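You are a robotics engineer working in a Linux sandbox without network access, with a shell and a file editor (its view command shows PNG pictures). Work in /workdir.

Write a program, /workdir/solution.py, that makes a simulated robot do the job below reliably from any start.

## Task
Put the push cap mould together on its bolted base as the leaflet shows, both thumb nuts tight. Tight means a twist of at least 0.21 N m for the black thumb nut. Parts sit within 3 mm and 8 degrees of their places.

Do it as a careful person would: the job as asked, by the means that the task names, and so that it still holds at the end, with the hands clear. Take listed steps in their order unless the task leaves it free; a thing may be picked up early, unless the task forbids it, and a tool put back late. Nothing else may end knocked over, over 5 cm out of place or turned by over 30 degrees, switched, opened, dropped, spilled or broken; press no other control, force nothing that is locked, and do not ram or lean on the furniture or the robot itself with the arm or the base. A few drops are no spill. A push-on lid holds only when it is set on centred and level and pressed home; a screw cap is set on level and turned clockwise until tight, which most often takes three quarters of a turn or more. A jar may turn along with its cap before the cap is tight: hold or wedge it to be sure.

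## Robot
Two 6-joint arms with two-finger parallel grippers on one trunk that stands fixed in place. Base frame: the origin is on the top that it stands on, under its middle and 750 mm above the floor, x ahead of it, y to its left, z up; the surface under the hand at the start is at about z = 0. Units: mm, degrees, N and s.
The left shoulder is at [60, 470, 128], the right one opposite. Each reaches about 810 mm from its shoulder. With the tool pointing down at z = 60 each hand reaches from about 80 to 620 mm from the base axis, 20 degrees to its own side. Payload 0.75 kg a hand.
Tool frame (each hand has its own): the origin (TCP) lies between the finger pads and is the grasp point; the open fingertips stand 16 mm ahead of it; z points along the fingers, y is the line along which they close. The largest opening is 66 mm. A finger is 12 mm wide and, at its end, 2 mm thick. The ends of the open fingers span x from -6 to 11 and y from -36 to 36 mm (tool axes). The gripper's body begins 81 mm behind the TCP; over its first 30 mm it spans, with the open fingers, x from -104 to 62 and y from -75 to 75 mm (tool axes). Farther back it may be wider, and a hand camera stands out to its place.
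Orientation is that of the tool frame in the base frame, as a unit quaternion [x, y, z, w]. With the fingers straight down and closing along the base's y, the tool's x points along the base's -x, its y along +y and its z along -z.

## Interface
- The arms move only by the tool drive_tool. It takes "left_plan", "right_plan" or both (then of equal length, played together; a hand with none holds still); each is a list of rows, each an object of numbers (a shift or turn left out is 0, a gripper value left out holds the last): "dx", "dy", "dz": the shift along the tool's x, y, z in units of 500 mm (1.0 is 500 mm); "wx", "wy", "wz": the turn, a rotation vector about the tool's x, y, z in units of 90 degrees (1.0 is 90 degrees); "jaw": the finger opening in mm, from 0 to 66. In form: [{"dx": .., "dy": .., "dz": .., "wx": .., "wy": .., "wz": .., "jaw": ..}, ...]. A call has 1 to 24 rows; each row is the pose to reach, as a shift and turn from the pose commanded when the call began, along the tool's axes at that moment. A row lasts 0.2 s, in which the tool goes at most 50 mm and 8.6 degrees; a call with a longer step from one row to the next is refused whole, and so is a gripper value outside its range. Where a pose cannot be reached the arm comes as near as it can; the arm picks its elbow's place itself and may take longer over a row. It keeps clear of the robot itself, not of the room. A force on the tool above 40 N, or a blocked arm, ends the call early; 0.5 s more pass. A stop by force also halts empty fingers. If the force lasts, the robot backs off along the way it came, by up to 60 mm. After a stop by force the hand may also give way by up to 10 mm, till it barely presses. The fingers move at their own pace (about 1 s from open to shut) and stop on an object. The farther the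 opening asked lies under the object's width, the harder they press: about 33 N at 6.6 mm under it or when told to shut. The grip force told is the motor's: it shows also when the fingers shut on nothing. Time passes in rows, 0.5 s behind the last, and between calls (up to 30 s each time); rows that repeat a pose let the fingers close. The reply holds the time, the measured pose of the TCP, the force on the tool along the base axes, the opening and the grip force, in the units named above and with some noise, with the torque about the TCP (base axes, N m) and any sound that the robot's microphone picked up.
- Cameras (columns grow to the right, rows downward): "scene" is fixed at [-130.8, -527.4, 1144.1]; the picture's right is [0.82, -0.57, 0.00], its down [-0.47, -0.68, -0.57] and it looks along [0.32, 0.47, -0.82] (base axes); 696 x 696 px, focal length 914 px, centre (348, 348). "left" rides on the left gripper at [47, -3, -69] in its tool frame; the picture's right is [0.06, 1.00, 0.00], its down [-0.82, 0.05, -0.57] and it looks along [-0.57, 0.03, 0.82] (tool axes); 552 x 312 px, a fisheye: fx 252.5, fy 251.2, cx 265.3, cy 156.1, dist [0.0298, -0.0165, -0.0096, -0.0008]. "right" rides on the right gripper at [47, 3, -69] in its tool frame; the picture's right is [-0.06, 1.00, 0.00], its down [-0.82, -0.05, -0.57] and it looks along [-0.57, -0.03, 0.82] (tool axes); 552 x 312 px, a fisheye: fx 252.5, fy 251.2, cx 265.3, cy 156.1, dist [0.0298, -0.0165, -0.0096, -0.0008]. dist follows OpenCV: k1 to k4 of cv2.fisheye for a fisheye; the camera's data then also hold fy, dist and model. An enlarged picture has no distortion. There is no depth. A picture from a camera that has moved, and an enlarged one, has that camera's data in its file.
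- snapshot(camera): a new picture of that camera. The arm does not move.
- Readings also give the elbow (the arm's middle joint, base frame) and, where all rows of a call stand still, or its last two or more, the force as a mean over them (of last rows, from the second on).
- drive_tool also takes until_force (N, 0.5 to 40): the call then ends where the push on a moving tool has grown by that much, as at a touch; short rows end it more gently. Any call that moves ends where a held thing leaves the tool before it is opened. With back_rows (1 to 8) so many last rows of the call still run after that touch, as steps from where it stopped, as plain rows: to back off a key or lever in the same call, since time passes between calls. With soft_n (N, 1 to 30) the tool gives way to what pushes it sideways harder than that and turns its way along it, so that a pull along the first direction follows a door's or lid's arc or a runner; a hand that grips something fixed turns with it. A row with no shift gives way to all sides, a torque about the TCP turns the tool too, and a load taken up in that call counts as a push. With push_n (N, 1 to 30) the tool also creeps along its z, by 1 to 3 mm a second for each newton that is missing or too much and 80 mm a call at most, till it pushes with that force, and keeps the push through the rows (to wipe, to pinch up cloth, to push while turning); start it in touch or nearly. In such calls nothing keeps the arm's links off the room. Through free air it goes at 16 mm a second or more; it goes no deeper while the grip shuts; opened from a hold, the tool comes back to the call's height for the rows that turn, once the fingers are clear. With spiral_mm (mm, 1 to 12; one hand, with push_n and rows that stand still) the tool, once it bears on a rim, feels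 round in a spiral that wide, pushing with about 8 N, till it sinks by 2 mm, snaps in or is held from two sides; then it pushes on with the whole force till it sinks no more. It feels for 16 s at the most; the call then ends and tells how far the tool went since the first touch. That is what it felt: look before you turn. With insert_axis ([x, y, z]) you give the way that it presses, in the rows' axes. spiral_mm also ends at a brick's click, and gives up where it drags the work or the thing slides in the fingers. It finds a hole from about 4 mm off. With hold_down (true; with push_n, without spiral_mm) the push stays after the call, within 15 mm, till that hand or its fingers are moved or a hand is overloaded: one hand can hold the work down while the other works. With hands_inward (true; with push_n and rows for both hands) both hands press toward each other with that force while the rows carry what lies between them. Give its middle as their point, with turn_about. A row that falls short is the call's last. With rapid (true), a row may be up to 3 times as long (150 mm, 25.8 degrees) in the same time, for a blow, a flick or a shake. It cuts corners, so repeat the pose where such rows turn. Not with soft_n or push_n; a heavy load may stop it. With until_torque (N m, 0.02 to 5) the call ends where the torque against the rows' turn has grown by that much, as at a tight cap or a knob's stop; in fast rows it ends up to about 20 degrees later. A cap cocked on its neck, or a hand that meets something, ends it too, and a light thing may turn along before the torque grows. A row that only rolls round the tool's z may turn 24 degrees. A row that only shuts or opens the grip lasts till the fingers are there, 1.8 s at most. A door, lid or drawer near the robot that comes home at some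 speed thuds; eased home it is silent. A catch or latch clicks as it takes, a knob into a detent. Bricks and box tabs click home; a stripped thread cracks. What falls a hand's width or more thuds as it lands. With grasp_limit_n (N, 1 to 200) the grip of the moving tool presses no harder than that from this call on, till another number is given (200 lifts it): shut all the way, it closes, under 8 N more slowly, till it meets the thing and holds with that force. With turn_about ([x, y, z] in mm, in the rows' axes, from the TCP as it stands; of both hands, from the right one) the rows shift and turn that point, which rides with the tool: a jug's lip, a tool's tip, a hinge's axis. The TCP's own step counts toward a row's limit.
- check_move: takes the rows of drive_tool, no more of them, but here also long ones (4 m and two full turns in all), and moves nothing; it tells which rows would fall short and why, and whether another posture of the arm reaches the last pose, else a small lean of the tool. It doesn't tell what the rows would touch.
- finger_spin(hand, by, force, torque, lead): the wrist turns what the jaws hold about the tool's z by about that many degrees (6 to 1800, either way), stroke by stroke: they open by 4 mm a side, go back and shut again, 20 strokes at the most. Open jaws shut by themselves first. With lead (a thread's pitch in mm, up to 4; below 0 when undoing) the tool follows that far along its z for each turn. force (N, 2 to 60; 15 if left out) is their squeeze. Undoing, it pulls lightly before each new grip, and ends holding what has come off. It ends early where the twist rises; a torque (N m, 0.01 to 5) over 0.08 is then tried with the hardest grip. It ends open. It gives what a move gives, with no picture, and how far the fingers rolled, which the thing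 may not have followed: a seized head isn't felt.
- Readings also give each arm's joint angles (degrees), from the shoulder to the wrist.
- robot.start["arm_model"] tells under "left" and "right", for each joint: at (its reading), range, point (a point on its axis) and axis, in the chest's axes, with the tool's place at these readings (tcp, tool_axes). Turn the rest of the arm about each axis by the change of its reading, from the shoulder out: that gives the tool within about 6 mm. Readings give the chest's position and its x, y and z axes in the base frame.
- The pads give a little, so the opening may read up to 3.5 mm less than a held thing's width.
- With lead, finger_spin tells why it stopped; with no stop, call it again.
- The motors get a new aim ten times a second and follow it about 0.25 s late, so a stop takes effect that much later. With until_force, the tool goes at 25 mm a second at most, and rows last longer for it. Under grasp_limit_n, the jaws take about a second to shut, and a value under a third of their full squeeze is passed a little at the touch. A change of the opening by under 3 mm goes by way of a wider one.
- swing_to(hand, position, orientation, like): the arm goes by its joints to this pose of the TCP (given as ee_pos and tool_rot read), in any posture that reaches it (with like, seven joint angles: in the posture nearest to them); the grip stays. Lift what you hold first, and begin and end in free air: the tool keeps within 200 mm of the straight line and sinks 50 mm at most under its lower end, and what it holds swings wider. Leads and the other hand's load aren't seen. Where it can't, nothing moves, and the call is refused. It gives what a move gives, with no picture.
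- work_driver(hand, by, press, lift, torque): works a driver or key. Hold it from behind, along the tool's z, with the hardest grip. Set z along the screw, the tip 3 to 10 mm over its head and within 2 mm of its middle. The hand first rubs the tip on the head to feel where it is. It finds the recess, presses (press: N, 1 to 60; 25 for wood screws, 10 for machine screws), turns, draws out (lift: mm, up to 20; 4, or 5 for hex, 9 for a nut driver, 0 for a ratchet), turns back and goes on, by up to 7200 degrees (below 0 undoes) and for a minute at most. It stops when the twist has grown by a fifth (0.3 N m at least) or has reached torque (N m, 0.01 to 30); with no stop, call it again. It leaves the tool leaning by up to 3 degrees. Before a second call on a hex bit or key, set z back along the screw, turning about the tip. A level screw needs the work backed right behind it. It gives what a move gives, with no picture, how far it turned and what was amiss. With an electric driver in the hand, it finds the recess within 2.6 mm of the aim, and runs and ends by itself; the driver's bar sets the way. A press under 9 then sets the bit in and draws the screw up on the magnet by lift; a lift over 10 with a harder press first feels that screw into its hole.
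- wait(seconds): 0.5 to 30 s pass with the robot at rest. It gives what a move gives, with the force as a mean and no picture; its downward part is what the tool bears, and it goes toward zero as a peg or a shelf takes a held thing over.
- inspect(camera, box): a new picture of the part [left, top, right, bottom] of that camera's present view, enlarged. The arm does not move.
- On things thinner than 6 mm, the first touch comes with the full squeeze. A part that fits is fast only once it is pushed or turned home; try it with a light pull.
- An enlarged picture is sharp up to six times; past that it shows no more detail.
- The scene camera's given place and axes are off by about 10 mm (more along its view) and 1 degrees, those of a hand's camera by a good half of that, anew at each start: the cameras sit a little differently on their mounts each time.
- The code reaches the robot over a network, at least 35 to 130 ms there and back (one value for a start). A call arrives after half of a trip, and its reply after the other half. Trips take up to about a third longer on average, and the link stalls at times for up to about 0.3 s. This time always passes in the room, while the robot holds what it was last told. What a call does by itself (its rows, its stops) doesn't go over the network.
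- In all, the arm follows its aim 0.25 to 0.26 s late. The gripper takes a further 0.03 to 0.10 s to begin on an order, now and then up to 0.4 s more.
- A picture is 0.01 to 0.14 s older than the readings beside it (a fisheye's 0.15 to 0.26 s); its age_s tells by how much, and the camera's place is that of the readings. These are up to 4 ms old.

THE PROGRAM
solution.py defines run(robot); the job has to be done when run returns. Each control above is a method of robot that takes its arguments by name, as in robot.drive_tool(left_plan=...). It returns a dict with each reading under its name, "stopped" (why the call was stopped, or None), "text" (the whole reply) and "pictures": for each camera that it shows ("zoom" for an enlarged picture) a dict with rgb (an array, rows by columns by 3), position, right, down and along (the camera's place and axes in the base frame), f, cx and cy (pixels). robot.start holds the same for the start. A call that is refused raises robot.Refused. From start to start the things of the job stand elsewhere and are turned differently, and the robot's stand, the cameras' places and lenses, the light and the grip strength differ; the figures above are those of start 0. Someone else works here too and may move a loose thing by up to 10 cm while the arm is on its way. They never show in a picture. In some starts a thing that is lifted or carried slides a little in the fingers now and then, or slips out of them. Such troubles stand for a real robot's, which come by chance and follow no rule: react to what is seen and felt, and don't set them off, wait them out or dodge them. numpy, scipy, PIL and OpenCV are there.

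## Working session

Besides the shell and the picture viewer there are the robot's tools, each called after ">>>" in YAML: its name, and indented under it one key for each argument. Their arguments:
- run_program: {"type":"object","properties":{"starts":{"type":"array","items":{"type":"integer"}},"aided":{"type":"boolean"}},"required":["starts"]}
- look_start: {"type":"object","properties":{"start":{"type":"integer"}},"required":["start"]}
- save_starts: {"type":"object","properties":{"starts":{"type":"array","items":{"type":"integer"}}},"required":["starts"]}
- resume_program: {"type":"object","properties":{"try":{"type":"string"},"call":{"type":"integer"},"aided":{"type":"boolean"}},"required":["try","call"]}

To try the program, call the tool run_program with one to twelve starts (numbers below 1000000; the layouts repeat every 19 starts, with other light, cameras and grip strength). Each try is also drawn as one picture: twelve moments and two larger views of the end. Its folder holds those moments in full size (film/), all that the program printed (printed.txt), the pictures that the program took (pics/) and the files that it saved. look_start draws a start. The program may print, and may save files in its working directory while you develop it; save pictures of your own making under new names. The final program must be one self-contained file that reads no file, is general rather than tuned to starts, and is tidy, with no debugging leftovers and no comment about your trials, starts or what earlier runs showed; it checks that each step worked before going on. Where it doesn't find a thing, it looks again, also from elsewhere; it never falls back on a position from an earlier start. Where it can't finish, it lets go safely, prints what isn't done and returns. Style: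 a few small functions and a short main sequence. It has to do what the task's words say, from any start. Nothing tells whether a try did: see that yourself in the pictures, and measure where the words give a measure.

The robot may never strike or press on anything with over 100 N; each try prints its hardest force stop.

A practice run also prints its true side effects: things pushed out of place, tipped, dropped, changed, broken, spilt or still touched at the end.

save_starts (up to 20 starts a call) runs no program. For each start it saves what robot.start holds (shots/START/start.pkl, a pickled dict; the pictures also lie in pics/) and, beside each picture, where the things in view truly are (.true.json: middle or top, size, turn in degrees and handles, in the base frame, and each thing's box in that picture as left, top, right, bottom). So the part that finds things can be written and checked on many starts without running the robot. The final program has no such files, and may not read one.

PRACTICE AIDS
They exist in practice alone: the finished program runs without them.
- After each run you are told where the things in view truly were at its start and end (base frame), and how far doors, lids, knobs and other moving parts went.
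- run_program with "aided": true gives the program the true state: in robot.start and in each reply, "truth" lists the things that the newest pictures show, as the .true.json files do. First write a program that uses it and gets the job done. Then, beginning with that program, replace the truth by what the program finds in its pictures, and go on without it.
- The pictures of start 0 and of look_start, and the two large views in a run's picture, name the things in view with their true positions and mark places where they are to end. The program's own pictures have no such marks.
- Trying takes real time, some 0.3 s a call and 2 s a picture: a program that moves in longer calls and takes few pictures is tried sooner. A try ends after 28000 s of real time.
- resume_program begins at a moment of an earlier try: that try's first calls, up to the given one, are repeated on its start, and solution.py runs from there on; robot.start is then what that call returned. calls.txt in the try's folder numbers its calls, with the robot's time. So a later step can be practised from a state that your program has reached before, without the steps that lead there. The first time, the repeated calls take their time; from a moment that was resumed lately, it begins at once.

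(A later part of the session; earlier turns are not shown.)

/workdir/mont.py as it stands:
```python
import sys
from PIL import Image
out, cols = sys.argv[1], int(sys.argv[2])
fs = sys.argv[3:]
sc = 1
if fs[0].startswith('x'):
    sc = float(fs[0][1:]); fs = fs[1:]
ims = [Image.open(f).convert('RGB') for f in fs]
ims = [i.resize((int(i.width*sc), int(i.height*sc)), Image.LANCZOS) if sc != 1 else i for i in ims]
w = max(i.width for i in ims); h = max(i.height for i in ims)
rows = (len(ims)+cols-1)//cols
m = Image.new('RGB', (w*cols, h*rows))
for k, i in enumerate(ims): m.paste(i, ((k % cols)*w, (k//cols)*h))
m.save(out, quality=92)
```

>>> run_program:
  starts: [7,13,18]
  aided: true

```text
start 7: the program ran to its end; ended at 88 s after 116 calls; force stops 0; side effects: none; picture: runs/004_start7/film.png
truly, at the start (base frame, mm): black ejector plate middle [151.0, 218.0, 6.0], turned 154.0 degrees; blue retainer plate middle [219.0, 382.0, 5.0], turned -148.0 degrees; silver core plate middle [439.0, 265.0, 8.0], turned 90.0 degrees; gold cavity plate middle [464.0, 11.0, 10.0], turned -82.0 degrees; ejector pin middle [480.0, -150.0, 39.0], turned -90.0 degrees; red buffer middle [470.0, 380.0, 11.0], turned 30.0 degrees; grey spacer middle [192.0, 41.0, 22.0], turned -179.0 degrees; copper core middle [222.0, -21.0, 11.0], turned 93.0 degrees; brass guide bush middle [207.0, -101.0, 13.0], turned -93.0 degrees; ejector pin middle [480.0, -200.0, 39.0], turned -90.0 degrees; red buffer middle [545.0, 313.0, 11.0], turned 21.0 degrees; grey spacer middle [458.0, -357.0, 22.0], turned 25.0 degrees; copper core middle [325.0, -168.0, 11.0], turned 91.0 degrees; brass guide bush middle [341.0, -271.0, 13.0], turned -56.0 degrees; steel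 sprue bush middle [394.0, -201.0, 16.0], turned 39.0 degrees; black thumb nut middle [368.0, 96.0, 8.0], turned -88.0 degrees
truly, at the end (base frame, mm): black ejector plate middle [151.0, 218.0, 6.0], turned 154.0 degrees; blue retainer plate middle [219.0, 382.0, 5.0], turned -148.0 degrees; silver core plate middle [439.0, 265.0, 8.0], turned 90.0 degrees; gold cavity plate middle [464.0, 11.0, 10.0], turned -82.0 degrees; ejector pin middle [480.0, -150.0, 39.0], turned -90.0 degrees; red buffer middle [470.0, 380.0, 11.0], turned 30.0 degrees; grey spacer middle [192.0, 41.0, 22.0], turned -179.0 degrees; copper core middle [222.0, -21.0, 11.0], turned 93.0 degrees; brass guide bush middle [207.0, -101.0, 13.0], turned -93.0 degrees; ejector pin middle [480.0, -200.0, 39.0], turned -90.0 degrees; red buffer middle [545.0, 313.0, 11.0], turned 21.0 degrees; grey spacer middle [458.0, -357.0, 22.0], turned 25.0 degrees; copper core middle [325.0, -168.0, 11.0], turned 91.0 degrees; brass guide bush middle [341.0, -271.0, 13.0], turned -56.0 degrees; steel sprue bush middle [394.0, -201.0, 16.0], turned 39.0 degrees; black thumb nut middle [368.0, 96.0, 8.0], turned -88.0 degrees
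06.3] [-0.11 -0.23 -0.34] [-5.1, -9.0, -2.5] [62.4, 37.2, 0.0, 38.2, -0.2, 104.5, 62.6]
2 -1 [301.   -9.8 206.3] [-0.11 -0.23 -0.34] [-4.7, -8.1, -2.2] [62.4, 37.3, 0.0, 38.2, -0.2, 104.5, 62.6]
2 -1 [301.8  -8.4 206.3] [ 0.34 -0.34 -0.34] [1.5, 4.3, 3.9] [62.4, 37.3, 0.0, 38.2, -0.2, 104.0, 62.6]
2 -1 [301.8  -8.4 206.1] [ 0.34 -0.46 -0.23] [1.8, 3.6, 5.3] [62.4, 37.3, 0.0, 38.2, -0.2, 104.0, 62.6]
2 -1 [301.8  -8.3 201.4] [ 0.   -0.34 -0.34] [4.3, 7.9, 5.0] [62.4, 37.3, 0.0, 39.1, -0.2, 103.5, 62.6]
2 -1 [301.7  -8.4 200.8] [ 0.   -0.23 -0.34] [5.2, 9.1, 5.7] [62.4, 37.3, 0.0, 39.3, -0.2, 103.4, 62.6]
2 -1 [301.8  -8.5 199.2] [-0.11 -0.23 -0.34] [-0.6, 2.4, 1.9] [62.4, 37.3, 0.0, 39.6, -0.2, 103.2, 62.6]
2 -1 [301.9  -8.3 199.1] [-0.11 -0.23 -0.34] [3.6, 7.0, 3.6] [62.4, 37.3, 0.0, 39.6, -0.2, 103.1, 62.6]
2 -1 [302.2  -7.9 198.4] [ 0.   -0.34 -0.34] [4.4, 9.3, 4.7] [62.4, 37.3, 0.0, 39.8, -0.2, 102.9, 62.6]
2 -1 [301.9  -8.2 194.3] [-0.34 -0.11 -0.34] [6.8, 12.8, 5.1] [62.4, 37.3, 0.0, 40.6, -0.2, 102.4, 62.6]
2 -1 [301.9  -8.3 194.3] [-0.34 -0.11 -0.34] [-0.2, -0.7, -1.4] [62.4, 37.2, 0.0, 40.6, -0.2, 102.4, 62.6]
2 -1 [302.   -8.1 194.3] [-0.34 -0.11 -0.34] [3.4, 7.7, 3.6] [62.4, 37.2, 0.0, 40.6, -0.2, 102.4, 62.6]
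2 -1 [302.   -8.1 194.3] [-0.34 -0.11 -0.34] [3.6, 6.9, 3.7] [62.4, 37.2, 0.0, 40.6, -0.2, 102.3, 62.6]
2 -1 [302.1  -7.7 192.8] [-0.34 -0.11 -0.34] [5.9, 11.9, 4.4] [62.4, 37.2, 0.0, 40.9, -0.2, 102.0, 62.6]
2 -1 [302.   -7.9 190. ] [-0.46  0.   -0.23] [6.7, 14.5, 5.2] [62.4, 37.2, 0.0, 41.5, -0.2, 101.7, 62.6]
2 -1 [302.1  -8.  187.6] [-0.57  0.   -0.23] [8.2, 16.5, 4.4] [62.4, 37.2, 0.0, 42.0, -0.2, 101.4, 62.6]
2 1 [301.9  -8.4 187.6] [-0.69  0.11 -0.23] [3.3, 6.0, 0.2] [62.4, 37.2, 0.0, 42.0, -0.2, 101.5, 62.6]
2 1 [301.9  -8.5 187.8] [-0.69  0.11 -0.23] [2.9, 6.1, -0.7] [62.4, 37.2, 0.0, 42.0, -0.2, 101.5, 62.6]
2 1 [301.7  -8.6 188. ] [-0.69  0.11 -0.23] [3.3, 6.1, -0.1] [62.4, 37.2, 0.0, 42.0, -0.2, 101.6, 62.6]
2 1 [301.1  -9.4 188.2] [-0.92  0.23 -0.23] [-0.2, -1.2, -3.2] [62.4, 37.2, 0.0, 42.0, -0.2, 101.8, 62.6]
2 1 [301.1  -9.5 189.1] [-0.92  0.23 -0.23] [-4.1, -6.8, -6.1] [62.4, 37.1, 0.0, 41.8, -0.2, 102.0, 62.6]
2 1 [301.3  -9.3 191.6] [-0.69  0.11 -0.23] [-4.3, -8.1, -5.9] [62.4, 37.1, 0.0, 41.3, -0.2, 102.3, 62.6]
2 1 [301.1  -9.4 192.2] [-0.69  0.11 -0.23] [-4.5, -8.2, -6.8] [62.4, 37.1, 0.0, 41.2, -0.2, 102.4, 62.6]
2 1 [301.2  -9.4 193.2] [-0.69  0.11 -0.23] [-4.6, -8.7, -5.8] [62.4, 37.1, 0.0, 41.0, -0.2, 102.5, 62.6]

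start 13: the program ran to its end; ended at 84 s after 116 calls; force stops 0; side effects: none; picture: runs/004_start13/film.png
truly, at the start (base frame, mm): black ejector plate middle [231.0, 354.0, 6.0], turned 23.0 degrees; blue retainer plate middle [488.0, 265.0, 5.0], turned -97.0 degrees; silver core plate middle [462.0, 451.0, 8.0], turned -11.0 degrees; gold cavity plate middle [488.0, 87.0, 10.0], turned -90.0 degrees; ejector pin middle [480.0, -100.0, 39.0], turned -90.0 degrees; red buffer middle [240.0, 568.0, 11.0], turned -140.0 degrees; grey spacer middle [329.0, 275.0, 22.0], turned 80.0 degrees; copper core middle [339.0, -113.0, 11.0], turned -165.0 degrees; brass guide bush middle [347.0, -262.0, 13.0], turned -131.0 degrees; ejector pin middle [480.0, -150.0, 39.0], turned -90.0 degrees; red buffer middle [200.0, 160.0, 11.0], turned 110.0 degrees; grey spacer middle [428.0, 135.0, 22.0], turned 76.0 degrees; copper core middle [217.0, 17.0, 11.0], turned -4.0 degrees; brass guide bush middle [196.0, 88.0, 13.0], turned -11.0 degrees; steel sprue bush middle [355.0, -166.0, 16.0], turned 41.0 degrees; black thumb nut middle [318.0, -56.0, 8.0], turned -180.0 degrees
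truly, at the end (base frame, mm): black ejector plate middle [231.0, 354.0, 6.0], turned 23.0 degrees; blue retainer plate middle [488.0, 265.0, 5.0], turned -97.0 degrees; silver core plate middle [462.0, 451.0, 8.0], turned -11.0 degrees; gold cavity plate middle [488.0, 87.0, 10.0], turned -90.0 degrees; ejector pin middle [480.0, -100.0, 39.0], turned -90.0 degrees; red buffer middle [240.0, 568.0, 11.0], turned -140.0 degrees; grey spacer middle [329.0, 275.0, 22.0], turned 80.0 degrees; copper core middle [339.0, -113.0, 11.0], turned -165.0 degrees; brass guide bush middle [347.0, -262.0, 13.0], turned -131.0 degrees; ejector pin middle [480.0, -150.0, 39.0], turned -90.0 degrees; red buffer middle [200.0, 160.0, 11.0], turned 110.0 degrees; grey spacer middle [428.0, 135.0, 22.0], turned 76.0 degrees; copper core middle [217.0, 17.0, 11.0], turned -4.0 degrees; brass guide bush middle [196.0, 88.0, 13.0], turned -11.0 degrees; steel sprue bush middle [355.0, -166.0, 16.0], turned 41.0 degrees; black thumb nut middle [318.0, -56.0, 8.0], turned -180.0 degrees
 -0.23] [-3.2, -8.8, -1.6] [64.3, 48.6, 0.0, 16.1, -0.8, 116.0, 64.0]
2 -1 [293.8   9.4 210.4] [-0.92 -0.34 -0.23] [-3.5, -7.8, -1.6] [64.3, 48.6, 0.0, 16.0, -0.8, 116.0, 64.0]
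2 -1 [294.8  11.2 197.9] [-1.83  0.   -0.11] [6.7, 15.3, 3.1] [64.3, 48.3, 0.0, 19.3, -0.8, 114.0, 64.0]
2 -1 [294.8  11.1 198. ] [-1.83  0.   -0.11] [7.8, 15.5, 2.8] [64.3, 48.3, 0.0, 19.3, -0.8, 114.0, 64.0]
2 -1 [294.7  11.4 196.2] [-1.83  0.   -0.11] [9.2, 17.0, 3.9] [64.3, 47.7, 0.0, 20.7, -0.8, 113.2, 64.0]
2 -1 [294.7  11.2 196.3] [-1.83  0.   -0.11] [7.7, 16.5, 3.9] [64.3, 47.6, 0.0, 21.0, -0.8, 113.0, 64.0]
2 -1 [294.8  11.3 194.6] [-1.83  0.   -0.11] [8.6, 17.9, 4.0] [64.3, 47.4, 0.0, 21.7, -0.8, 112.6, 64.0]
2 -1 [294.7  11.1 194.9] [-1.83 -0.11 -0.11] [8.9, 18.3, 4.5] [64.3, 47.1, 0.0, 22.2, -0.8, 112.3, 64.0]
2 -1 [294.9  11.4 193.1] [-1.95  0.   -0.11] [9.4, 19.3, 4.2] [64.3, 47.0, 0.0, 22.7, -0.8, 111.9, 64.0]
2 -1 [294.9  11.4 193.1] [-1.83  0.   -0.11] [8.5, 17.7, 5.0] [64.3, 47.0, 0.0, 22.8, -0.8, 111.9, 64.0]
2 -1 [294.7  11.2 192.6] [-1.83 -0.11 -0.11] [10.4, 20.3, 5.8] [64.3, 46.2, 0.0, 24.4, -0.8, 111.0, 64.1]
2 -1 [294.5  10.4 191.3] [-1.83  0.   -0.11] [3.6, 8.5, 1.4] [64.3, 45.6, 0.0, 25.9, -0.8, 110.2, 64.1]
2 -1 [294.3  10.  191.6] [-1.95  0.   -0.11] [-0.7, 0.3, -3.3] [64.3, 45.6, 0.0, 25.8, -0.8, 110.3, 64.1]
2 -1 [294.8  10.6 190.8] [-1.83 -0.11 -0.11] [8.3, 17.3, 4.7] [64.3, 45.5, 0.0, 26.2, -0.8, 109.9, 64.1]
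2 -1 [294.8  10.6 190.9] [-1.83 -0.11 -0.11] [6.5, 12.5, 2.2] [64.3, 45.5, 0.0, 26.2, -0.8, 109.9, 64.1]
2 -1 [295.   11.  189.7] [-1.72 -0.11 -0.11] [10.0, 19.5, 6.6] [64.3, 45.4, 0.0, 26.5, -0.8, 109.6, 64.1]
2 1 [294.5  10.1 189.2] [-1.95  0.   -0.11] [-1.7, -3.0, -5.0] [64.3, 45.3, 0.0, 26.8, -0.8, 109.7, 64.1]
2 1 [294.2   9.6 191.6] [-1.95  0.   -0.11] [-3.6, -6.1, -5.5] [64.3, 45.3, 0.0, 26.3, -0.8, 110.1, 64.1]
2 1 [294.2   9.6 191.8] [-1.95  0.   -0.11] [-2.7, -5.3, -4.8] [64.3, 45.3, 0.0, 26.3, -0.8, 110.1, 64.1]
2 1 [294.3   9.3 193.7] [-1.83  0.   -0.11] [-4.0, -7.4, -6.1] [64.3, 45.3, 0.0, 25.9, -0.8, 110.4, 64.1]
2 1 [294.1   9.4 197.7] [-1.49 -0.23 -0.11] [-5.3, -10.1, -6.5] [64.3, 45.4, 0.0, 24.8, -0.8, 111.0, 64.1]
2 1 [294.1   9.4 197.9] [-1.49 -0.23 -0.11] [-5.4, -12.1, -5.8] [64.3, 45.4, 0.0, 24.8, -0.8, 111.0, 64.1]
2 1 [294.    9.  199.4] [-1.38 -0.23 -0.11] [-5.6, -11.7, -5.4] [64.3, 45.5, 0.0, 24.4, -0.8, 111.3, 64.1]
2 1 [294.    9.  199.5] [-1.38 -0.23 -0.11] [-3.1, -7.1, -4.6] [64.3, 45.4, 0.0, 24.5, -0.8, 111.3, 64.1]

start 18: the program ran to its end; ended at 85 s after 116 calls; force stops 0; side effects: none; picture: runs/004_start18/film.png
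truly, at the start (base frame, mm): black ejector plate middle [104.0, -73.0, 6.0], turned 179.0 degrees; blue retainer plate middle [337.0, 135.0, 5.0], turned -78.0 degrees; silver core plate middle [464.0, 121.0, 8.0], turned -95.0 degrees; gold cavity plate middle [482.0, -79.0, 10.0], turned -91.0 degrees; ejector pin middle [480.0, -250.0, 39.0], turned -90.0 degrees; red buffer middle [189.0, 182.0, 11.0], turned -91.0 degrees; grey spacer middle [405.0, -227.0, 22.0], turned 80.0 degrees; copper core middle [386.0, -425.0, 11.0], turned 123.0 degrees; brass guide bush middle [407.0, -163.0, 13.0], turned 26.0 degrees; ejector pin middle [480.0, -300.0, 39.0], turned -90.0 degrees; red buffer middle [411.0, 265.0, 11.0], turned -99.0 degrees; grey spacer middle [382.0, -53.0, 22.0], turned 4.0 degrees; copper core middle [158.0, -255.0, 11.0], turned 59.0 degrees; brass guide bush middle [410.0, -274.0, 13.0], turned -1.0 degrees; steel sprue bush middle [468.0, -428.0, 16.0], turned 111.0 degrees; black thumb nut middle [212.0, -38.0, 8.0], turned -16.0 degrees
truly, at the end (base frame, mm): black ejector plate middle [104.0, -73.0, 6.0], turned 179.0 degrees; blue retainer plate middle [337.0, 135.0, 5.0], turned -78.0 degrees; silver core plate middle [464.0, 121.0, 8.0], turned -95.0 degrees; gold cavity plate middle [482.0, -79.0, 10.0], turned -91.0 degrees; ejector pin middle [480.0, -250.0, 39.0], turned -90.0 degrees; red buffer middle [189.0, 182.0, 11.0], turned -91.0 degrees; grey spacer middle [405.0, -227.0, 22.0], turned 80.0 degrees; copper core middle [386.0, -425.0, 11.0], turned 123.0 degrees; brass guide bush middle [407.0, -163.0, 13.0], turned 26.0 degrees; ejector pin middle [480.0, -300.0, 39.0], turned -90.0 degrees; red buffer middle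 [411.0, 265.0, 11.0], turned -99.0 degrees; grey spacer middle [382.0, -53.0, 22.0], turned 4.0 degrees; copper core middle [158.0, -255.0, 11.0], turned 59.0 degrees; brass guide bush middle [410.0, -274.0, 13.0], turned -1.0 degrees; steel sprue bush middle [468.0, -428.0, 16.0], turned 111.0 degrees; black thumb nut middle [212.0, -38.0, 8.0], turned -16.0 degrees
6] [56.4, 14.4, 0.0, 75.4, -0.3, 90.1, 56.3]
2 -1 [ 300.6 -109.9  205. ] [ 0.   -0.34  0.11] [-0.3, -1.3, 0.9] [56.4, 14.4, 0.0, 75.4, -0.3, 90.0, 56.3]
2 -1 [ 300.8 -109.5  205.2] [ 0.11 -0.34  0.11] [-0.7, -1.3, -0.5] [56.4, 14.4, 0.0, 75.4, -0.3, 90.0, 56.3]
2 -1 [ 300.8 -109.5  205.2] [ 0.11 -0.34  0.11] [0.0, -1.0, 0.0] [56.4, 14.4, 0.0, 75.4, -0.3, 89.9, 56.3]
2 -1 [ 301.2 -109.   204.9] [ 0.23 -0.46  0.11] [1.6, 2.5, 2.5] [56.4, 14.5, 0.0, 75.4, -0.3, 89.7, 56.3]
2 -1 [ 301.4 -108.6  204.8] [ 0.34 -0.57  0.11] [-0.7, 0.5, 1.9] [56.4, 14.5, 0.0, 75.4, -0.3, 89.6, 56.3]
2 -1 [ 301.4 -108.5  204.7] [ 0.34 -0.57  0.11] [0.5, -0.4, 1.7] [56.4, 14.5, 0.0, 75.4, -0.3, 89.6, 56.3]
2 -1 [ 301.4 -108.2  203.4] [ 0.34 -0.57  0.11] [2.7, 4.4, 3.3] [56.4, 14.5, 0.0, 75.6, -0.3, 89.3, 56.3]
2 -1 [ 301.6 -108.2  202.7] [ 0.34 -0.57  0.11] [2.0, 2.9, 3.8] [56.4, 14.5, 0.0, 75.8, -0.3, 89.1, 56.3]
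2 -1 [ 301.6 -108.2  202.4] [ 0.34 -0.57  0.11] [2.7, 2.8, 2.5] [56.4, 14.5, 0.0, 75.8, -0.3, 89.1, 56.3]
2 -1 [ 301.7 -107.9  202.3] [ 0.46 -0.69  0.11] [2.1, 1.6, 4.2] [56.4, 14.5, 0.0, 75.8, -0.3, 88.9, 56.3]
2 -1 [ 301.8 -107.7  202.1] [ 0.57 -0.69  0.11] [1.8, 2.3, 3.3] [56.4, 14.5, 0.0, 75.9, -0.3, 88.8, 56.3]
2 -1 [ 301.7 -107.7  201.9] [ 0.57 -0.69  0.11] [1.3, 2.2, 3.6] [56.4, 14.5, 0.0, 75.9, -0.3, 88.8, 56.3]
2 -1 [ 301.7 -107.8  200.9] [ 0.46 -0.69  0.11] [2.9, 2.3, 4.2] [56.4, 14.5, 0.0, 76.1, -0.3, 88.7, 56.3]
2 -1 [ 301.9 -107.5  200.7] [ 0.57 -0.69  0.11] [2.0, 1.8, 4.1] [56.4, 14.5, 0.0, 76.1, -0.3, 88.5, 56.3]
2 -1 [ 301.9 -107.6  199.8] [ 0.46 -0.69  0.11] [3.0, 2.3, 4.6] [56.4, 14.5, 0.0, 76.3, -0.3, 88.5, 56.3]
2 1 [ 301.8 -107.6  199.6] [ 0.46 -0.69  0.11] [2.0, 2.3, 4.0] [56.4, 14.5, 0.0, 76.3, -0.3, 88.5, 56.3]
2 1 [ 301.3 -108.1  199. ] [ 0.34 -0.57  0.11] [3.3, 5.6, 4.2] [56.4, 14.5, 0.0, 76.4, -0.3, 88.4, 56.3]
2 1 [ 301.2 -108.2  198.8] [ 0.23 -0.57  0.11] [-0.9, -0.3, 0.9] [56.4, 14.5, 0.0, 76.4, -0.3, 88.5, 56.3]
2 1 [ 300.9 -108.6  198.8] [ 0.23 -0.57  0.11] [-2.1, -2.1, -0.3] [56.4, 14.5, 0.0, 76.4, -0.3, 88.6, 56.3]
2 1 [ 300.7 -108.9  198.8] [ 0.11 -0.46  0.11] [-0.2, -1.0, -0.3] [56.4, 14.5, 0.0, 76.4, -0.3, 88.8, 56.3]
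2 1 [ 300.  -109.9  198.8] [-0.11 -0.34  0.11] [-5.0, -7.6, -5.4] [56.4, 14.5, 0.0, 76.4, -0.3, 89.0, 56.3]
2 1 [ 300.  -109.8  199. ] [-0.11 -0.34  0.11] [-4.3, -8.0, -3.6] [56.4, 14.5, 0.0, 76.4, -0.3, 89.0, 56.3]
2 1 [ 299.8 -110.1  199.1] [-0.23 -0.23  0.11] [-5.0, -6.2, -3.3] [56.4, 14.5, 0.0, 76.4, -0.3, 89.2, 56.3]
```

```bash
cd /workdir; ls runs; tail -96 runs/*_start7/printed.txt | cut -c1-150
```

```text
002_start4
003_start4
004_start13
004_start18
004_start7
0 1 [298.1  -8.7 200.4] [-0.23 -0.34  0.23] [-8.8, -16.2, -7.0] [62.8, 36.8, 0.0, 40.1, -0.4, 103.2, 62.6]
0 1 [299.5  -8.1 201.1] [-0.34 -0.34  0.  ] [-9.0, -16.9, -7.5] [62.7, 37.2, 0.0, 39.3, -0.4, 103.6, 62.6]
0 1 [299.9  -8.  201.2] [-0.23 -0.34  0.  ] [-2.3, -3.7, -0.2] [62.7, 37.2, 0.0, 39.3, -0.4, 103.6, 62.6]
0 1 [300.4  -8.3 200.8] [-0.23 -0.34  0.  ] [-5.9, -8.7, -2.9] [62.6, 37.3, 0.0, 39.3, -0.4, 103.6, 62.6]
0 1 [301.7  -9.1 201.3] [-0.34 -0.34 -0.23] [-7.1, -13.6, -5.8] [62.5, 37.4, 0.0, 38.9, -0.3, 103.8, 62.6]
0 1 [301.8  -8.3 201.2] [-0.11 -0.34 -0.23] [-4.6, -8.2, -2.4] [62.4, 37.4, 0.0, 38.9, -0.3, 103.6, 62.6]
0 1 [303.3  -8.9 201.1] [-0.11 -0.34 -0.34] [-8.5, -14.0, -5.8] [62.3, 37.4, 0.0, 38.9, -0.3, 103.6, 62.5]
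0 1 [303.3  -8.6 200.2] [-0.11 -0.34 -0.34] [-5.2, -8.7, -3.2] [62.3, 37.6, 0.0, 38.8, -0.3, 103.7, 62.5]
0 -1 [303.4  -8.6 200.2] [-0.11 -0.34 -0.34] [-5.1, -7.8, -2.4] [62.3, 37.6, 0.0, 38.7, -0.3, 103.7, 62.4]
0 -1 [303.5  -8.6 200.2] [-0.11 -0.34 -0.34] [-2.3, -3.2, 0.4] [62.3, 37.6, 0.0, 38.7, -0.3, 103.6, 62.4]
0 -1 [303.7  -8.3 200.1] [ 0.   -0.34 -0.34] [1.6, 4.4, 3.3] [62.3, 37.6, 0.0, 38.7, -0.3, 103.5, 62.4]
0 -1 [303.7  -8.3 200. ] [ 0.   -0.34 -0.34] [2.2, 4.5, 2.9] [62.3, 37.6, 0.0, 38.8, -0.3, 103.5, 62.4]
0 -1 [303.8  -8.1 199.9] [ 0.   -0.34 -0.34] [2.9, 6.4, 3.9] [62.3, 37.6, 0.0, 38.8, -0.3, 103.5, 62.4]
0 -1 [304.   -7.9 199. ] [-0.11 -0.34 -0.34] [5.1, 8.6, 5.0] [62.3, 37.6, 0.0, 38.9, -0.2, 103.4, 62.4]
0 -1 [303.9  -8.  198.9] [-0.11 -0.34 -0.34] [3.3, 8.2, 5.0] [62.3, 37.6, 0.0, 39.0, -0.2, 103.4, 62.4]
0 -1 [303.7  -8.2 197.9] [-0.23 -0.23 -0.34] [6.4, 10.2, 5.2] [62.3, 37.6, 0.0, 39.2, -0.2, 103.2, 62.4]
0 -1 [303.4  -8.4 195.6] [-0.34 -0.11 -0.23] [7.6, 13.6, 5.5] [62.3, 37.6, 0.0, 39.7, -0.2, 103.0, 62.4]
0 -1 [303.3  -8.4 195.4] [-0.34 -0.11 -0.23] [6.9, 13.6, 5.3] [62.3, 37.6, 0.0, 39.7, -0.2, 103.0, 62.4]
0 -1 [302.5  -8.3 192.7] [-0.69  0.   -0.23] [9.9, 17.1, 5.6] [62.4, 37.6, 0.0, 40.3, -0.2, 102.8, 62.5]
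0 -1 [301.9  -9.2 190.6] [-0.8   0.11 -0.23] [10.1, 19.3, 5.9] [62.4, 37.3, 0.0, 41.2, -0.2, 102.3, 62.5]
0 -1 [301.8  -9.3 190.8] [-0.8   0.11 -0.23] [7.3, 13.8, 3.5] [62.4, 37.2, 0.0, 41.3, -0.2, 102.3, 62.5]
0 -1 [300.3  -8.8 190.8] [-0.8   0.11 -0.23] [3.2, 5.1, -0.9] [62.6, 37.2, 0.0, 41.3, -0.2, 102.3, 62.7]
0 -1 [299.7  -8.3 191.1] [-0.8   0.11 -0.23] [2.7, 4.3, -0.4] [62.7, 37.2, 0.0, 41.3, -0.2, 102.3, 62.8]
0 -1 [299.4  -8.2 191.2] [-0.8   0.11 -0.23] [8.1, 14.1, 2.8] [62.7, 37.2, 0.0, 41.3, -0.2, 102.3, 62.8]
0 1 [299.3  -8.2 191.4] [-0.8   0.11 -0.23] [7.9, 12.8, 2.6] [62.7, 37.2, 0.0, 41.3, -0.2, 102.3, 62.8]
0 1 [299.2  -8.3 191.5] [-0.8   0.11 -0.23] [3.1, 5.3, -1.3] [62.7, 37.2, 0.0, 41.3, -0.2, 102.3, 62.8]
0 1 [299.1  -8.6 191.7] [-0.8   0.11 -0.23] [4.1, 7.9, 0.5] [62.7, 37.1, 0.0, 41.3, -0.2, 102.3, 62.8]
0 1 [299.1  -8.6 191.8] [-0.8   0.11 -0.23] [-0.1, -0.4, -3.0] [62.7, 37.1, 0.0, 41.3, -0.2, 102.3, 62.8]
0 1 [298.9  -8.7 192.5] [-0.8   0.11 -0.23] [-4.1, -6.5, -5.1] [62.7, 37.1, 0.0, 41.2, -0.2, 102.5, 62.8]
0 1 [299.   -8.7 192.7] [-0.8   0.11 -0.23] [-3.8, -5.8, -5.5] [62.7, 37.1, 0.0, 41.2, -0.2, 102.5, 62.8]
0 1 [299.   -8.6 192.9] [-0.8   0.11 -0.23] [-3.4, -5.1, -4.5] [62.7, 37.1, 0.0, 41.1, -0.2, 102.5, 62.8]
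0 1 [299.2  -8.4 194.3] [-0.69  0.   -0.23] [-5.8, -8.5, -6.5] [62.7, 37.1, 0.0, 40.9, -0.2, 102.7, 62.8]
1 1 [299.5  -8.3 198.7] [-0.23 -0.11 -0.23] [-8.0, -13.6, -6.1] [62.7, 37.1, 0.0, 40.0, -0.2, 103.1, 62.8]
1 1 [299.6  -8.3 199. ] [-0.23 -0.23 -0.23] [-8.0, -14.3, -6.8] [62.7, 37.1, 0.0, 39.9, -0.2, 103.2, 62.8]
1 1 [299.8  -7.4 200.5] [-0.11 -0.23 -0.23] [-10.4, -16.3, -7.4] [62.7, 37.3, 0.0, 39.2, -0.2, 103.5, 62.8]
1 1 [300.5  -6.6 199.6] [-0.11 -0.23 -0.23] [-9.0, -17.0, -7.2] [62.7, 37.7, 0.0, 38.8, -0.2, 103.6, 62.8]
1 1 [300.7  -5.8 199.7] [-0.11 -0.23 -0.23] [-8.7, -17.5, -7.2] [62.7, 37.9, 0.0, 38.3, -0.2, 103.8, 62.8]
1 1 [300.9  -5.6 200.6] [-0.11 -0.23 -0.23] [-8.8, -17.7, -7.2] [62.7, 38.1, 0.0, 37.8, -0.2, 104.1, 62.8]
1 1 [301.   -5.5 200.8] [-0.11 -0.34 -0.23] [-8.6, -16.4, -7.5] [62.7, 38.2, 0.0, 37.7, -0.2, 104.1, 62.8]
1 1 [301.1  -5.1 200.1] [-0.11 -0.23 -0.23] [-8.4, -16.3, -6.8] [62.7, 38.3, 0.0, 37.6, -0.2, 104.1, 62.8]
1 -1 [301.3  -4.7 200.2] [-0.11 -0.23 -0.23] [-8.3, -16.5, -6.4] [62.7, 38.5, 0.0, 37.1, -0.2, 104.3, 62.8]
1 -1 [301.3  -4.7 200.2] [-0.11 -0.23 -0.23] [-4.3, -7.5, -2.0] [62.7, 38.5, 0.0, 37.1, -0.2, 104.3, 62.8]
1 -1 [301.6  -4.2 199.7] [ 0.   -0.34 -0.23] [4.1, 7.3, 5.2] [62.7, 38.5, 0.0, 37.2, -0.2, 104.1, 62.8]
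1 -1 [301.2  -4.8 195.3] [-0.46 -0.11 -0.23] [6.4, 13.4, 5.0] [62.7, 38.5, 0.0, 38.1, -0.2, 103.7, 62.8]
1 -1 [301.2  -5.1 193.4] [-0.57  0.   -0.23] [8.8, 16.5, 4.1] [62.7, 38.5, 0.0, 38.5, -0.2, 103.6, 62.8]
1 -1 [301.2  -5.2 193.2] [-0.57  0.   -0.23] [7.7, 16.3, 5.7] [62.7, 38.5, 0.0, 38.6, -0.2, 103.5, 62.8]
1 -1 [301.1  -5.5 190.5] [-0.8   0.11 -0.23] [8.4, 18.2, 5.7] [62.7, 38.5, 0.0, 39.1, -0.2, 103.2, 62.8]
1 -1 [300.7  -6.3 190.5] [-0.92  0.23 -0.23] [9.3, 20.0, 6.0] [62.7, 38.2, 0.0, 39.7, -0.2, 103.0, 62.8]
1 -1 [300.7  -6.4 190.5] [-0.92  0.23 -0.23] [9.5, 20.1, 5.4] [62.7, 38.1, 0.0, 39.8, -0.2, 102.9, 62.8]
1 -1 [300.4  -7.2 190.9] [-0.92  0.23 -0.23] [9.7, 20.0, 5.7] [62.6, 37.8, 0.0, 40.3, -0.2, 102.8, 62.8]
1 -1 [300.4  -8.1 190.6] [-0.8   0.11 -0.23] [9.8, 20.1, 6.2] [62.6, 37.5, 0.0, 40.8, -0.2, 102.5, 62.7]
1 -1 [300.4  -8.2 191.6] [-0.8   0.11 -0.23] [10.5, 19.6, 6.1] [62.6, 37.4, 0.0, 40.8, -0.2, 102.5, 62.7]
1 -1 [300.1  -8.8 191.6] [-0.8   0.11 -0.23] [8.4, 20.1, 6.0] [62.6, 37.1, 0.0, 41.3, -0.2, 102.3, 62.7]
1 -1 [300.4  -9.4 191.7] [-0.8   0.11 -0.34] [8.8, 20.1, 5.8] [62.5, 37.0, 0.0, 41.6, -0.2, 102.2, 62.7]
1 -1 [299.9 -10.5 190.6] [-0.92  0.23 -0.23] [9.3, 19.1, 5.5] [62.5, 36.6, 0.0, 42.4, -0.2, 101.8, 62.7]
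1 -1 [299.8 -11.4 191. ] [-0.92  0.23 -0.23] [9.2, 18.7, 4.6] [62.5, 36.4, 0.0, 42.9, -0.2, 101.7, 62.6]
1 1 [299.6 -11.8 191.3] [-0.92  0.23 -0.23] [-0.4, 1.7, -2.9] [62.5, 36.3, 0.0, 42.9, -0.2, 101.7, 62.6]
1 1 [299.6 -12.  192.1] [-0.92  0.23 -0.23] [-3.5, -6.5, -5.5] [62.5, 36.3, 0.0, 42.7, -0.2, 101.9, 62.6]
1 1 [299.7 -12.  192.5] [-0.92  0.23 -0.23] [-3.9, -6.1, -5.7] [62.5, 36.3, 0.0, 42.6, -0.2, 101.9, 62.6]
1 1 [300.1 -11.9 192.7] [-0.8   0.11 -0.34] [-4.7, -7.6, -6.1] [62.4, 36.3, 0.0, 42.6, -0.2, 101.9, 62.6]
1 1 [299.9 -11.9 193.9] [-0.69  0.11 -0.34] [-5.8, -8.0, -6.2] [62.4, 36.3, 0.0, 42.4, -0.2, 102.0, 62.6]
1 1 [300.4 -11.1 199.2] [-0.23 -0.23 -0.34] [-7.4, -14.6, -7.2] [62.4, 36.3, 0.0, 41.3, -0.2, 102.5, 62.6]
1 1 [300.9 -10.6 200.1] [-0.11 -0.23 -0.34] [-7.9, -16.3, -6.8] [62.4, 36.4, 0.0, 40.8, -0.2, 102.7, 62.6]
1 1 [301.1 -10.2 200.2] [-0.11 -0.23 -0.34] [-7.9, -15.9, -7.6] [62.4, 36.7, 0.0, 40.4, -0.2, 102.9, 62.6]
2 1 [301.  -10.4 200.3] [-0.23 -0.23 -0.34] [-6.1, -11.6, -5.0] [62.4, 36.7, 0.0, 40.4, -0.2, 103.0, 62.6]
2 1 [300.7 -10.  202.8] [-0.11 -0.23 -0.34] [-8.4, -17.6, -6.8] [62.4, 36.8, 0.0, 39.7, -0.2, 103.5, 62.6]
2 1 [300.7  -9.9 202.9] [-0.11 -0.23 -0.34] [-8.2, -16.1, -7.9] [62.4, 36.8, 0.0, 39.6, -0.2, 103.5, 62.6]
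2 1 [301.   -9.3 203.2] [-0.11 -0.23 -0.34] [-6.7, -11.7, -4.8] [62.4, 37.1, 0.0, 39.1, -0.2, 103.8, 62.6]
2 1 [301.1  -9.5 204.6] [-0.11 -0.23 -0.34] [-8.7, -16.5, -7.4] [62.4, 37.1, 0.0, 38.7, -0.2, 104.1, 62.6]
2 1 [301.   -9.5 204.7] [-0.11 -0.23 -0.34] [-8.0, -16.6, -6.7] [62.4, 37.2, 0.0, 38.7, -0.2, 104.1, 62.6]
2 1 [301.   -9.8 205.9] [-0.11 -0.23 -0.34] [-7.9, -16.1, -7.4] [62.4, 37.2, 0.0, 38.3, -0.2, 104.4, 62.6]
2 1 [301.   -9.9 206.3] [-0.11 -0.23 -0.34] [-9.4, -17.1, -6.9] [62.4, 37.2, 0.0, 38.2, -0.2, 104.5, 62.6]
2 -1 [301.   -9.9 206.3] [-0.11 -0.23 -0.34] [-5.1, -9.0, -2.5] [62.4, 37.2, 0.0, 38.2, -0.2, 104.5, 62.6]
2 -1 [301.   -9.8 206.3] [-0.11 -0.23 -0.34] [-4.7, -8.1, -2.2] [62.4, 37.3, 0.0, 38.2, -0.2, 104.5, 62.6]
2 -1 [301.8  -8.4 206.3] [ 0.34 -0.34 -0.34] [1.5, 4.3, 3.9] [62.4, 37.3, 0.0, 38.2, -0.2, 104.0, 62.6]
2 -1 [301.8  -8.4 206.1] [ 0.34 -0.46 -0.23] [1.8, 3.6, 5.3] [62.4, 37.3, 0.0, 38.2, -0.2, 104.0, 62.6]
2 -1 [301.8  -8.3 201.4] [ 0.   -0.34 -0.34] [4.3, 7.9, 5.0] [62.4, 37.3, 0.0, 39.1, -0.2, 103.5, 62.6]
2 -1 [301.7  -8.4 200.8] [ 0.   -0.23 -0.34] [5.2, 9.1, 5.7] [62.4, 37.3, 0.0, 39.3, -0.2, 103.4, 62.6]
2 -1 [301.8  -8.5 199.2] [-0.11 -0.23 -0.34] [-0.6, 2.4, 1.9] [62.4, 37.3, 0.0, 39.6, -0.2, 103.2, 62.6]
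2 -1 [301.9  -8.3 199.1] [-0.11 -0.23 -0.34] [3.6, 7.0, 3.6] [62.4, 37.3, 0.0, 39.6, -0.2, 103.1, 62.6]
2 -1 [302.2  -7.9 198.4] [ 0.   -0.34 -0.34] [4.4, 9.3, 4.7] [62.4, 37.3, 0.0, 39.8, -0.2, 102.9, 62.6]
2 -1 [301.9  -8.2 194.3] [-0.34 -0.11 -0.34] [6.8, 12.8, 5.1] [62.4, 37.3, 0.0, 40.6, -0.2, 102.4, 62.6]
2 -1 [301.9  -8.3 194.3] [-0.34 -0.11 -0.34] [-0.2, -0.7, -1.4] [62.4, 37.2, 0.0, 40.6, -0.2, 102.4, 62.6]
2 -1 [302.   -8.1 194.3] [-0.34 -0.11 -0.34] [3.4, 7.7, 3.6] [62.4, 37.2, 0.0, 40.6, -0.2, 102.4, 62.6]
2 -1 [302.   -8.1 194.3] [-0.34 -0.11 -0.34] [3.6, 6.9, 3.7] [62.4, 37.2, 0.0, 40.6, -0.2, 102.3, 62.6]
2 -1 [302.1  -7.7 192.8] [-0.34 -0.11 -0.34] [5.9, 11.9, 4.4] [62.4, 37.2, 0.0, 40.9, -0.2, 102.0, 62.6]
2 -1 [302.   -7.9 190. ] [-0.46  0.   -0.23] [6.7, 14.5, 5.2] [62.4, 37.2, 0.0, 41.5, -0.2, 101.7, 62.6]
2 -1 [302.1  -8.  187.6] [-0.57  0.   -0.23] [8.2, 16.5, 4.4] [62.4, 37.2, 0.0, 42.0, -0.2, 101.4, 62.6]
2 1 [301.9  -8.4 187.6] [-0.69  0.11 -0.23] [3.3, 6.0, 0.2] [62.4, 37.2, 0.0, 42.0, -0.2, 101.5, 62.6]
2 1 [301.9  -8.5 187.8] [-0.69  0.11 -0.23] [2.9, 6.1, -0.7] [62.4, 37.2, 0.0, 42.0, -0.2, 101.5, 62.6]
2 1 [301.7  -8.6 188. ] [-0.69  0.11 -0.23] [3.3, 6.1, -0.1] [62.4, 37.2, 0.0, 42.0, -0.2, 101.6, 62.6]
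2 1 [301.1  -9.4 188.2] [-0.92  0.23 -0.23] [-0.2, -1.2, -3.2] [62.4, 37.2, 0.0, 42.0, -0.2, 101.8, 62.6]
2 1 [301.1  -9.5 189.1] [-0.92  0.23 -0.23] [-4.1, -6.8, -6.1] [62.4, 37.1, 0.0, 41.8, -0.2, 102.0, 62.6]
2 1 [301.3  -9.3 191.6] [-0.69  0.11 -0.23] [-4.3, -8.1, -5.9] [62.4, 37.1, 0.0, 41.3, -0.2, 102.3, 62.6]
2 1 [301.1  -9.4 192.2] [-0.69  0.11 -0.23] [-4.5, -8.2, -6.8] [62.4, 37.1, 0.0, 41.2, -0.2, 102.4, 62.6]
2 1 [301.2  -9.4 193.2] [-0.69  0.11 -0.23] [-4.6, -8.7, -5.8] [62.4, 37.1, 0.0, 41.0, -0.2, 102.5, 62.6]
```

```bash
cd /workdir && ls runs/004_start18/pics | grep png | tr '\n' ' '; P=runs/004_start18/pics;  python3 mont.py v/a.jpg 3 $P/0{05,07,12,15,16,17}_zoom.png
```

```text
000_left.png 000_right.png 000_scene.png 003_scene.png 004_zoom.png 005_zoom.png 006_zoom.png 007_zoom.png 008_zoom.png 009_zoom.png 010_zoom.png 011_zoom.png 012_zoom.png 013_zoom.png 014_zoom.png 015_zoom.png 016_zoom.png 017_zoom.png 018_zoom.png 
```

View /workdir/v/a.jpg

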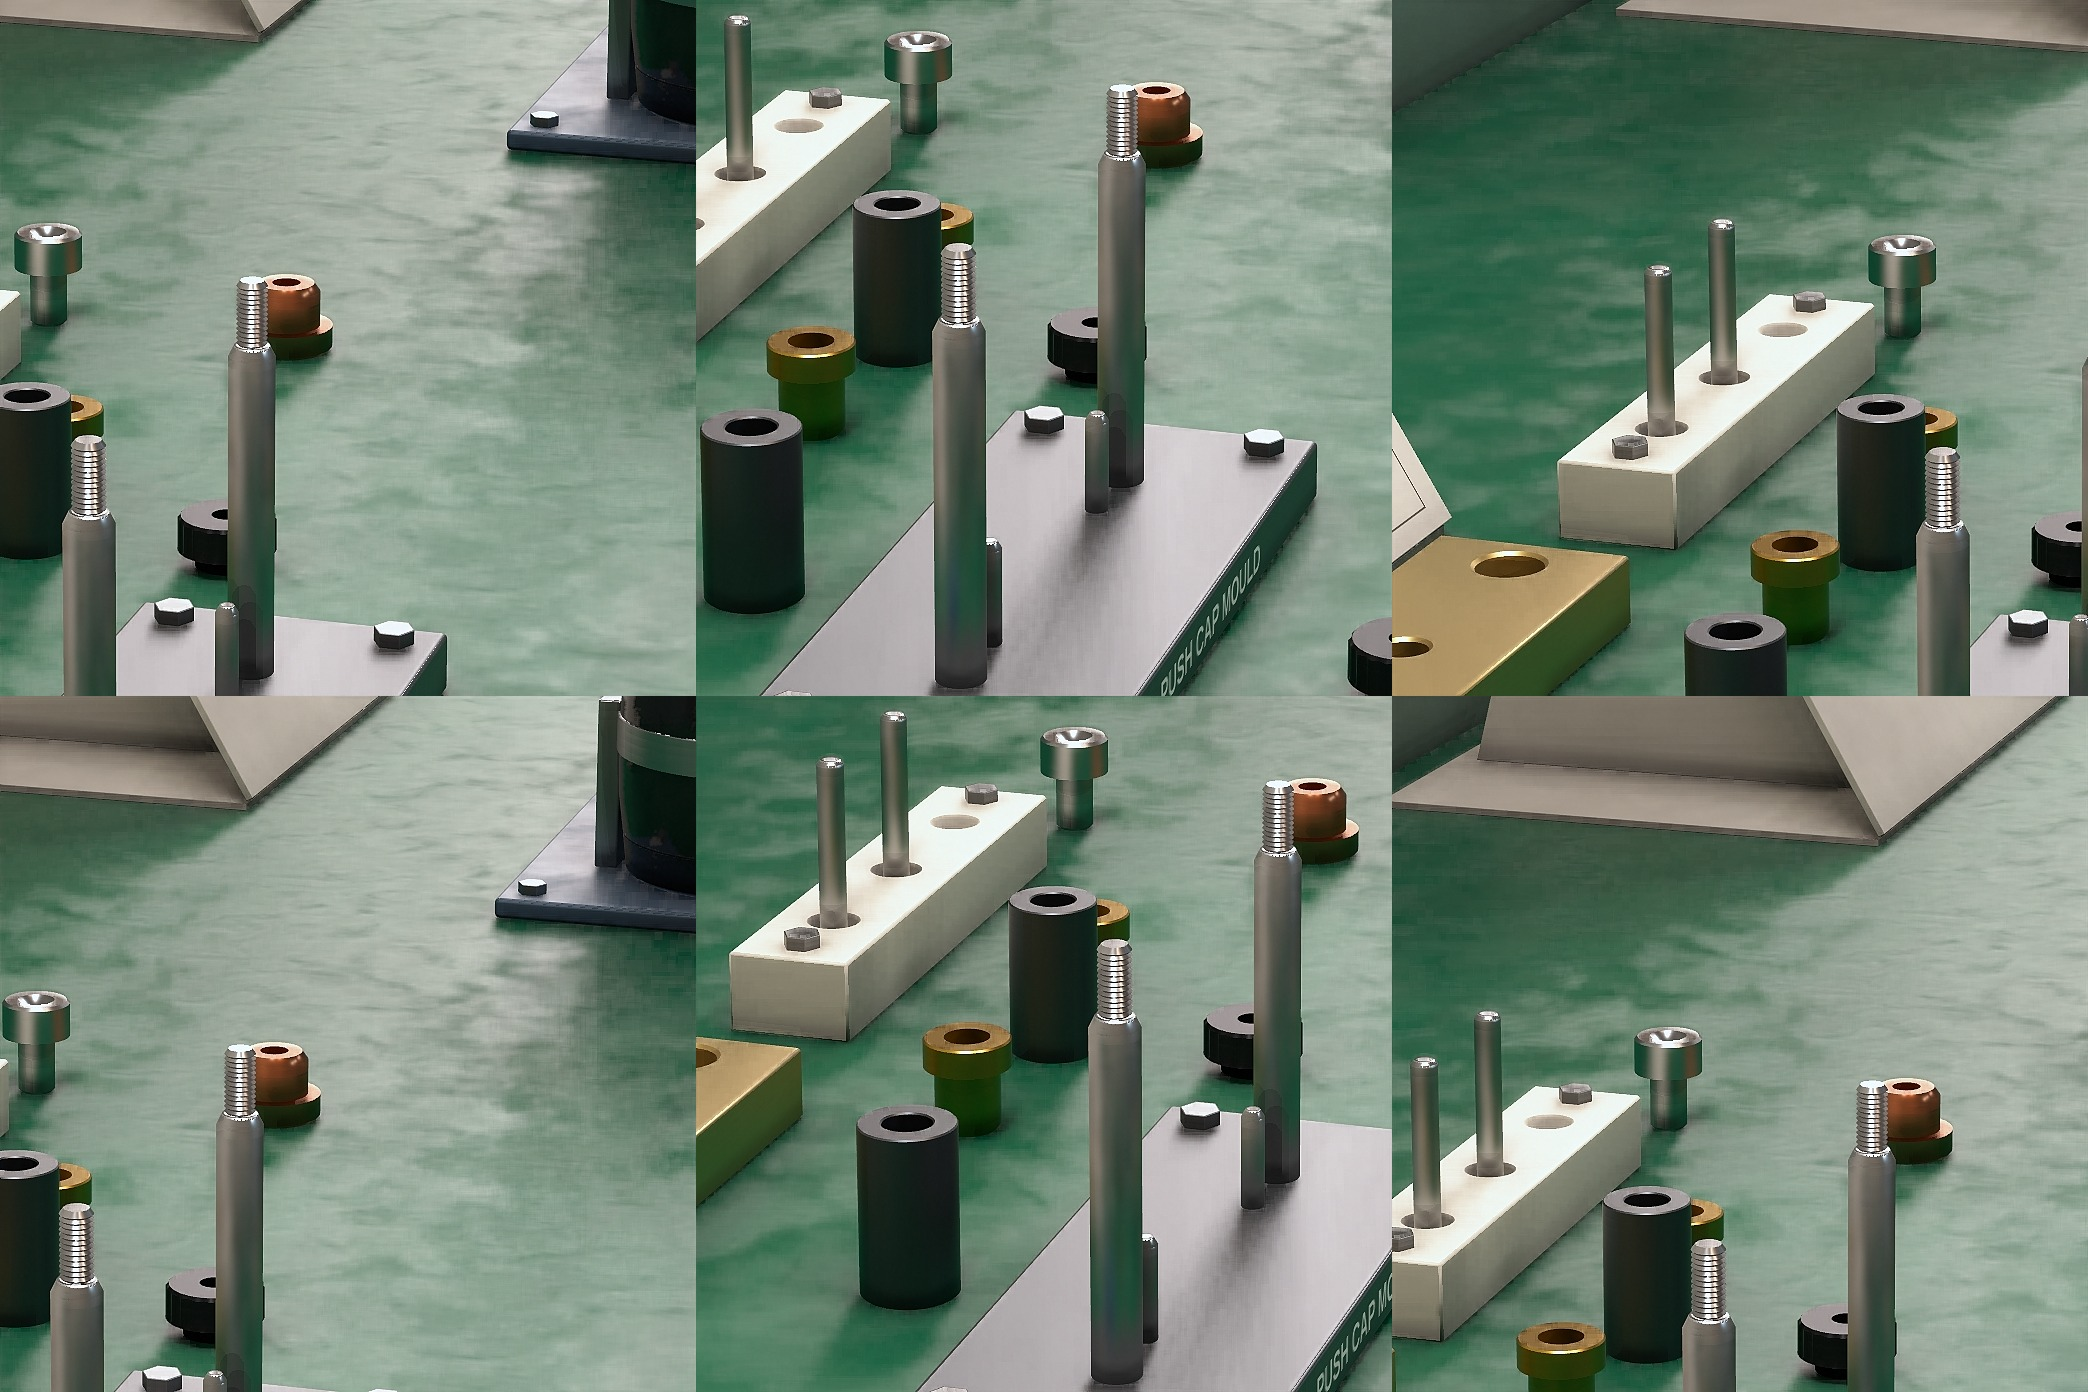

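```bash
cd /workdir && mkdir -p data && for s in 7 13 18; do cp runs/004_start$s/log.pkl data/geo$s.pkl; done; cat > ana.py <<'EOF'
import pickle, numpy as np, cv2
from scipy.spatial.transform import Rotation as Rot
np.set_printoptions(precision=2, suppress=True, linewidth=200)
def load(f):
    d=pickle.load(open(f,'rb'))
    for e in d['log']: e['pic']['rgb']=cv2.imdecode(e['pic']['rgb'],1)
    return d
def proj(c,P):
    d=np.asarray(P,float)-c['position']; z=d@c['along']
    return np.stack([c['cx']+c['f']*(d@c['right'])/z,c['cy']+c['f']*(d@c['down'])/z],-1)-.5
def rect(c,o,ex,ey,w,h,s,grid=10):
    u,v=np.meshgrid((np.arange(int(w*s))+.5)/s-w/2,(np.arange(int(h*s))+.5)/s-h/2)
    P=np.array(o)+u[...,None]*ex+v[...,None]*ey
    m=proj(c,P).astype('f4'); im=cv2.remap(c['rgb'],m,None,cv2.INTER_CUBIC)
    if grid:
        for a in np.arange(-300,300,grid):
            for b in np.arange(-300,300,grid):
                cv2.circle(im,(int((a+w/2)*s),int((b+h/2)*s)),2 if a==0 or b==0 else 1,(255,0,255),-1)
    return im
def tile(ims,cols):
    h=max(i.shape[0] for i in ims); w=max(i.shape[1] for i in ims)
    out=np.zeros((h*((len(ims)+cols-1)//cols),w*cols,3),'u1')
    for k,i in enumerate(ims): out[k//cols*h:k//cols*h+i.shape[0],k%cols*w:k%cols*w+i.shape[1]]=i
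    return out
def show(im,f='v/a.jpg'): cv2.imwrite(f,im[...,::-1],[cv2.IMWRITE_JPEG_QUALITY,92])
EOF
cat > t1.py <<'EOF'
from ana import *
d=load('data/geo7.pkl'); T=d['start']['truth']; T=T['things'] if isinstance(T,dict) else T
ims=[]
for e in d['log'][5:9]:
    t=[t for t in T if t['name']==e['tag']][0]; a=np.radians(t['yaw'])
    ex=np.array([np.cos(a),np.sin(a),0]); ey=np.array([np.sin(a),-np.cos(a),0])
    ims.append(rect(e['pic'],t['centre'][:2]+[t['foot_top_z'][1]],ex,ey,200,110,4,0))
for k,dy in ((1,-70),(3,70)):
    ims.append(rect(d['log'][k]['pic'],[300,50+dy,15],np.array([0,-1,0]),np.array([-1,0,0]),200,130,4,0))
show(tile(ims,2))
EOF
python3 t1.py
```

```text
(no output)
```

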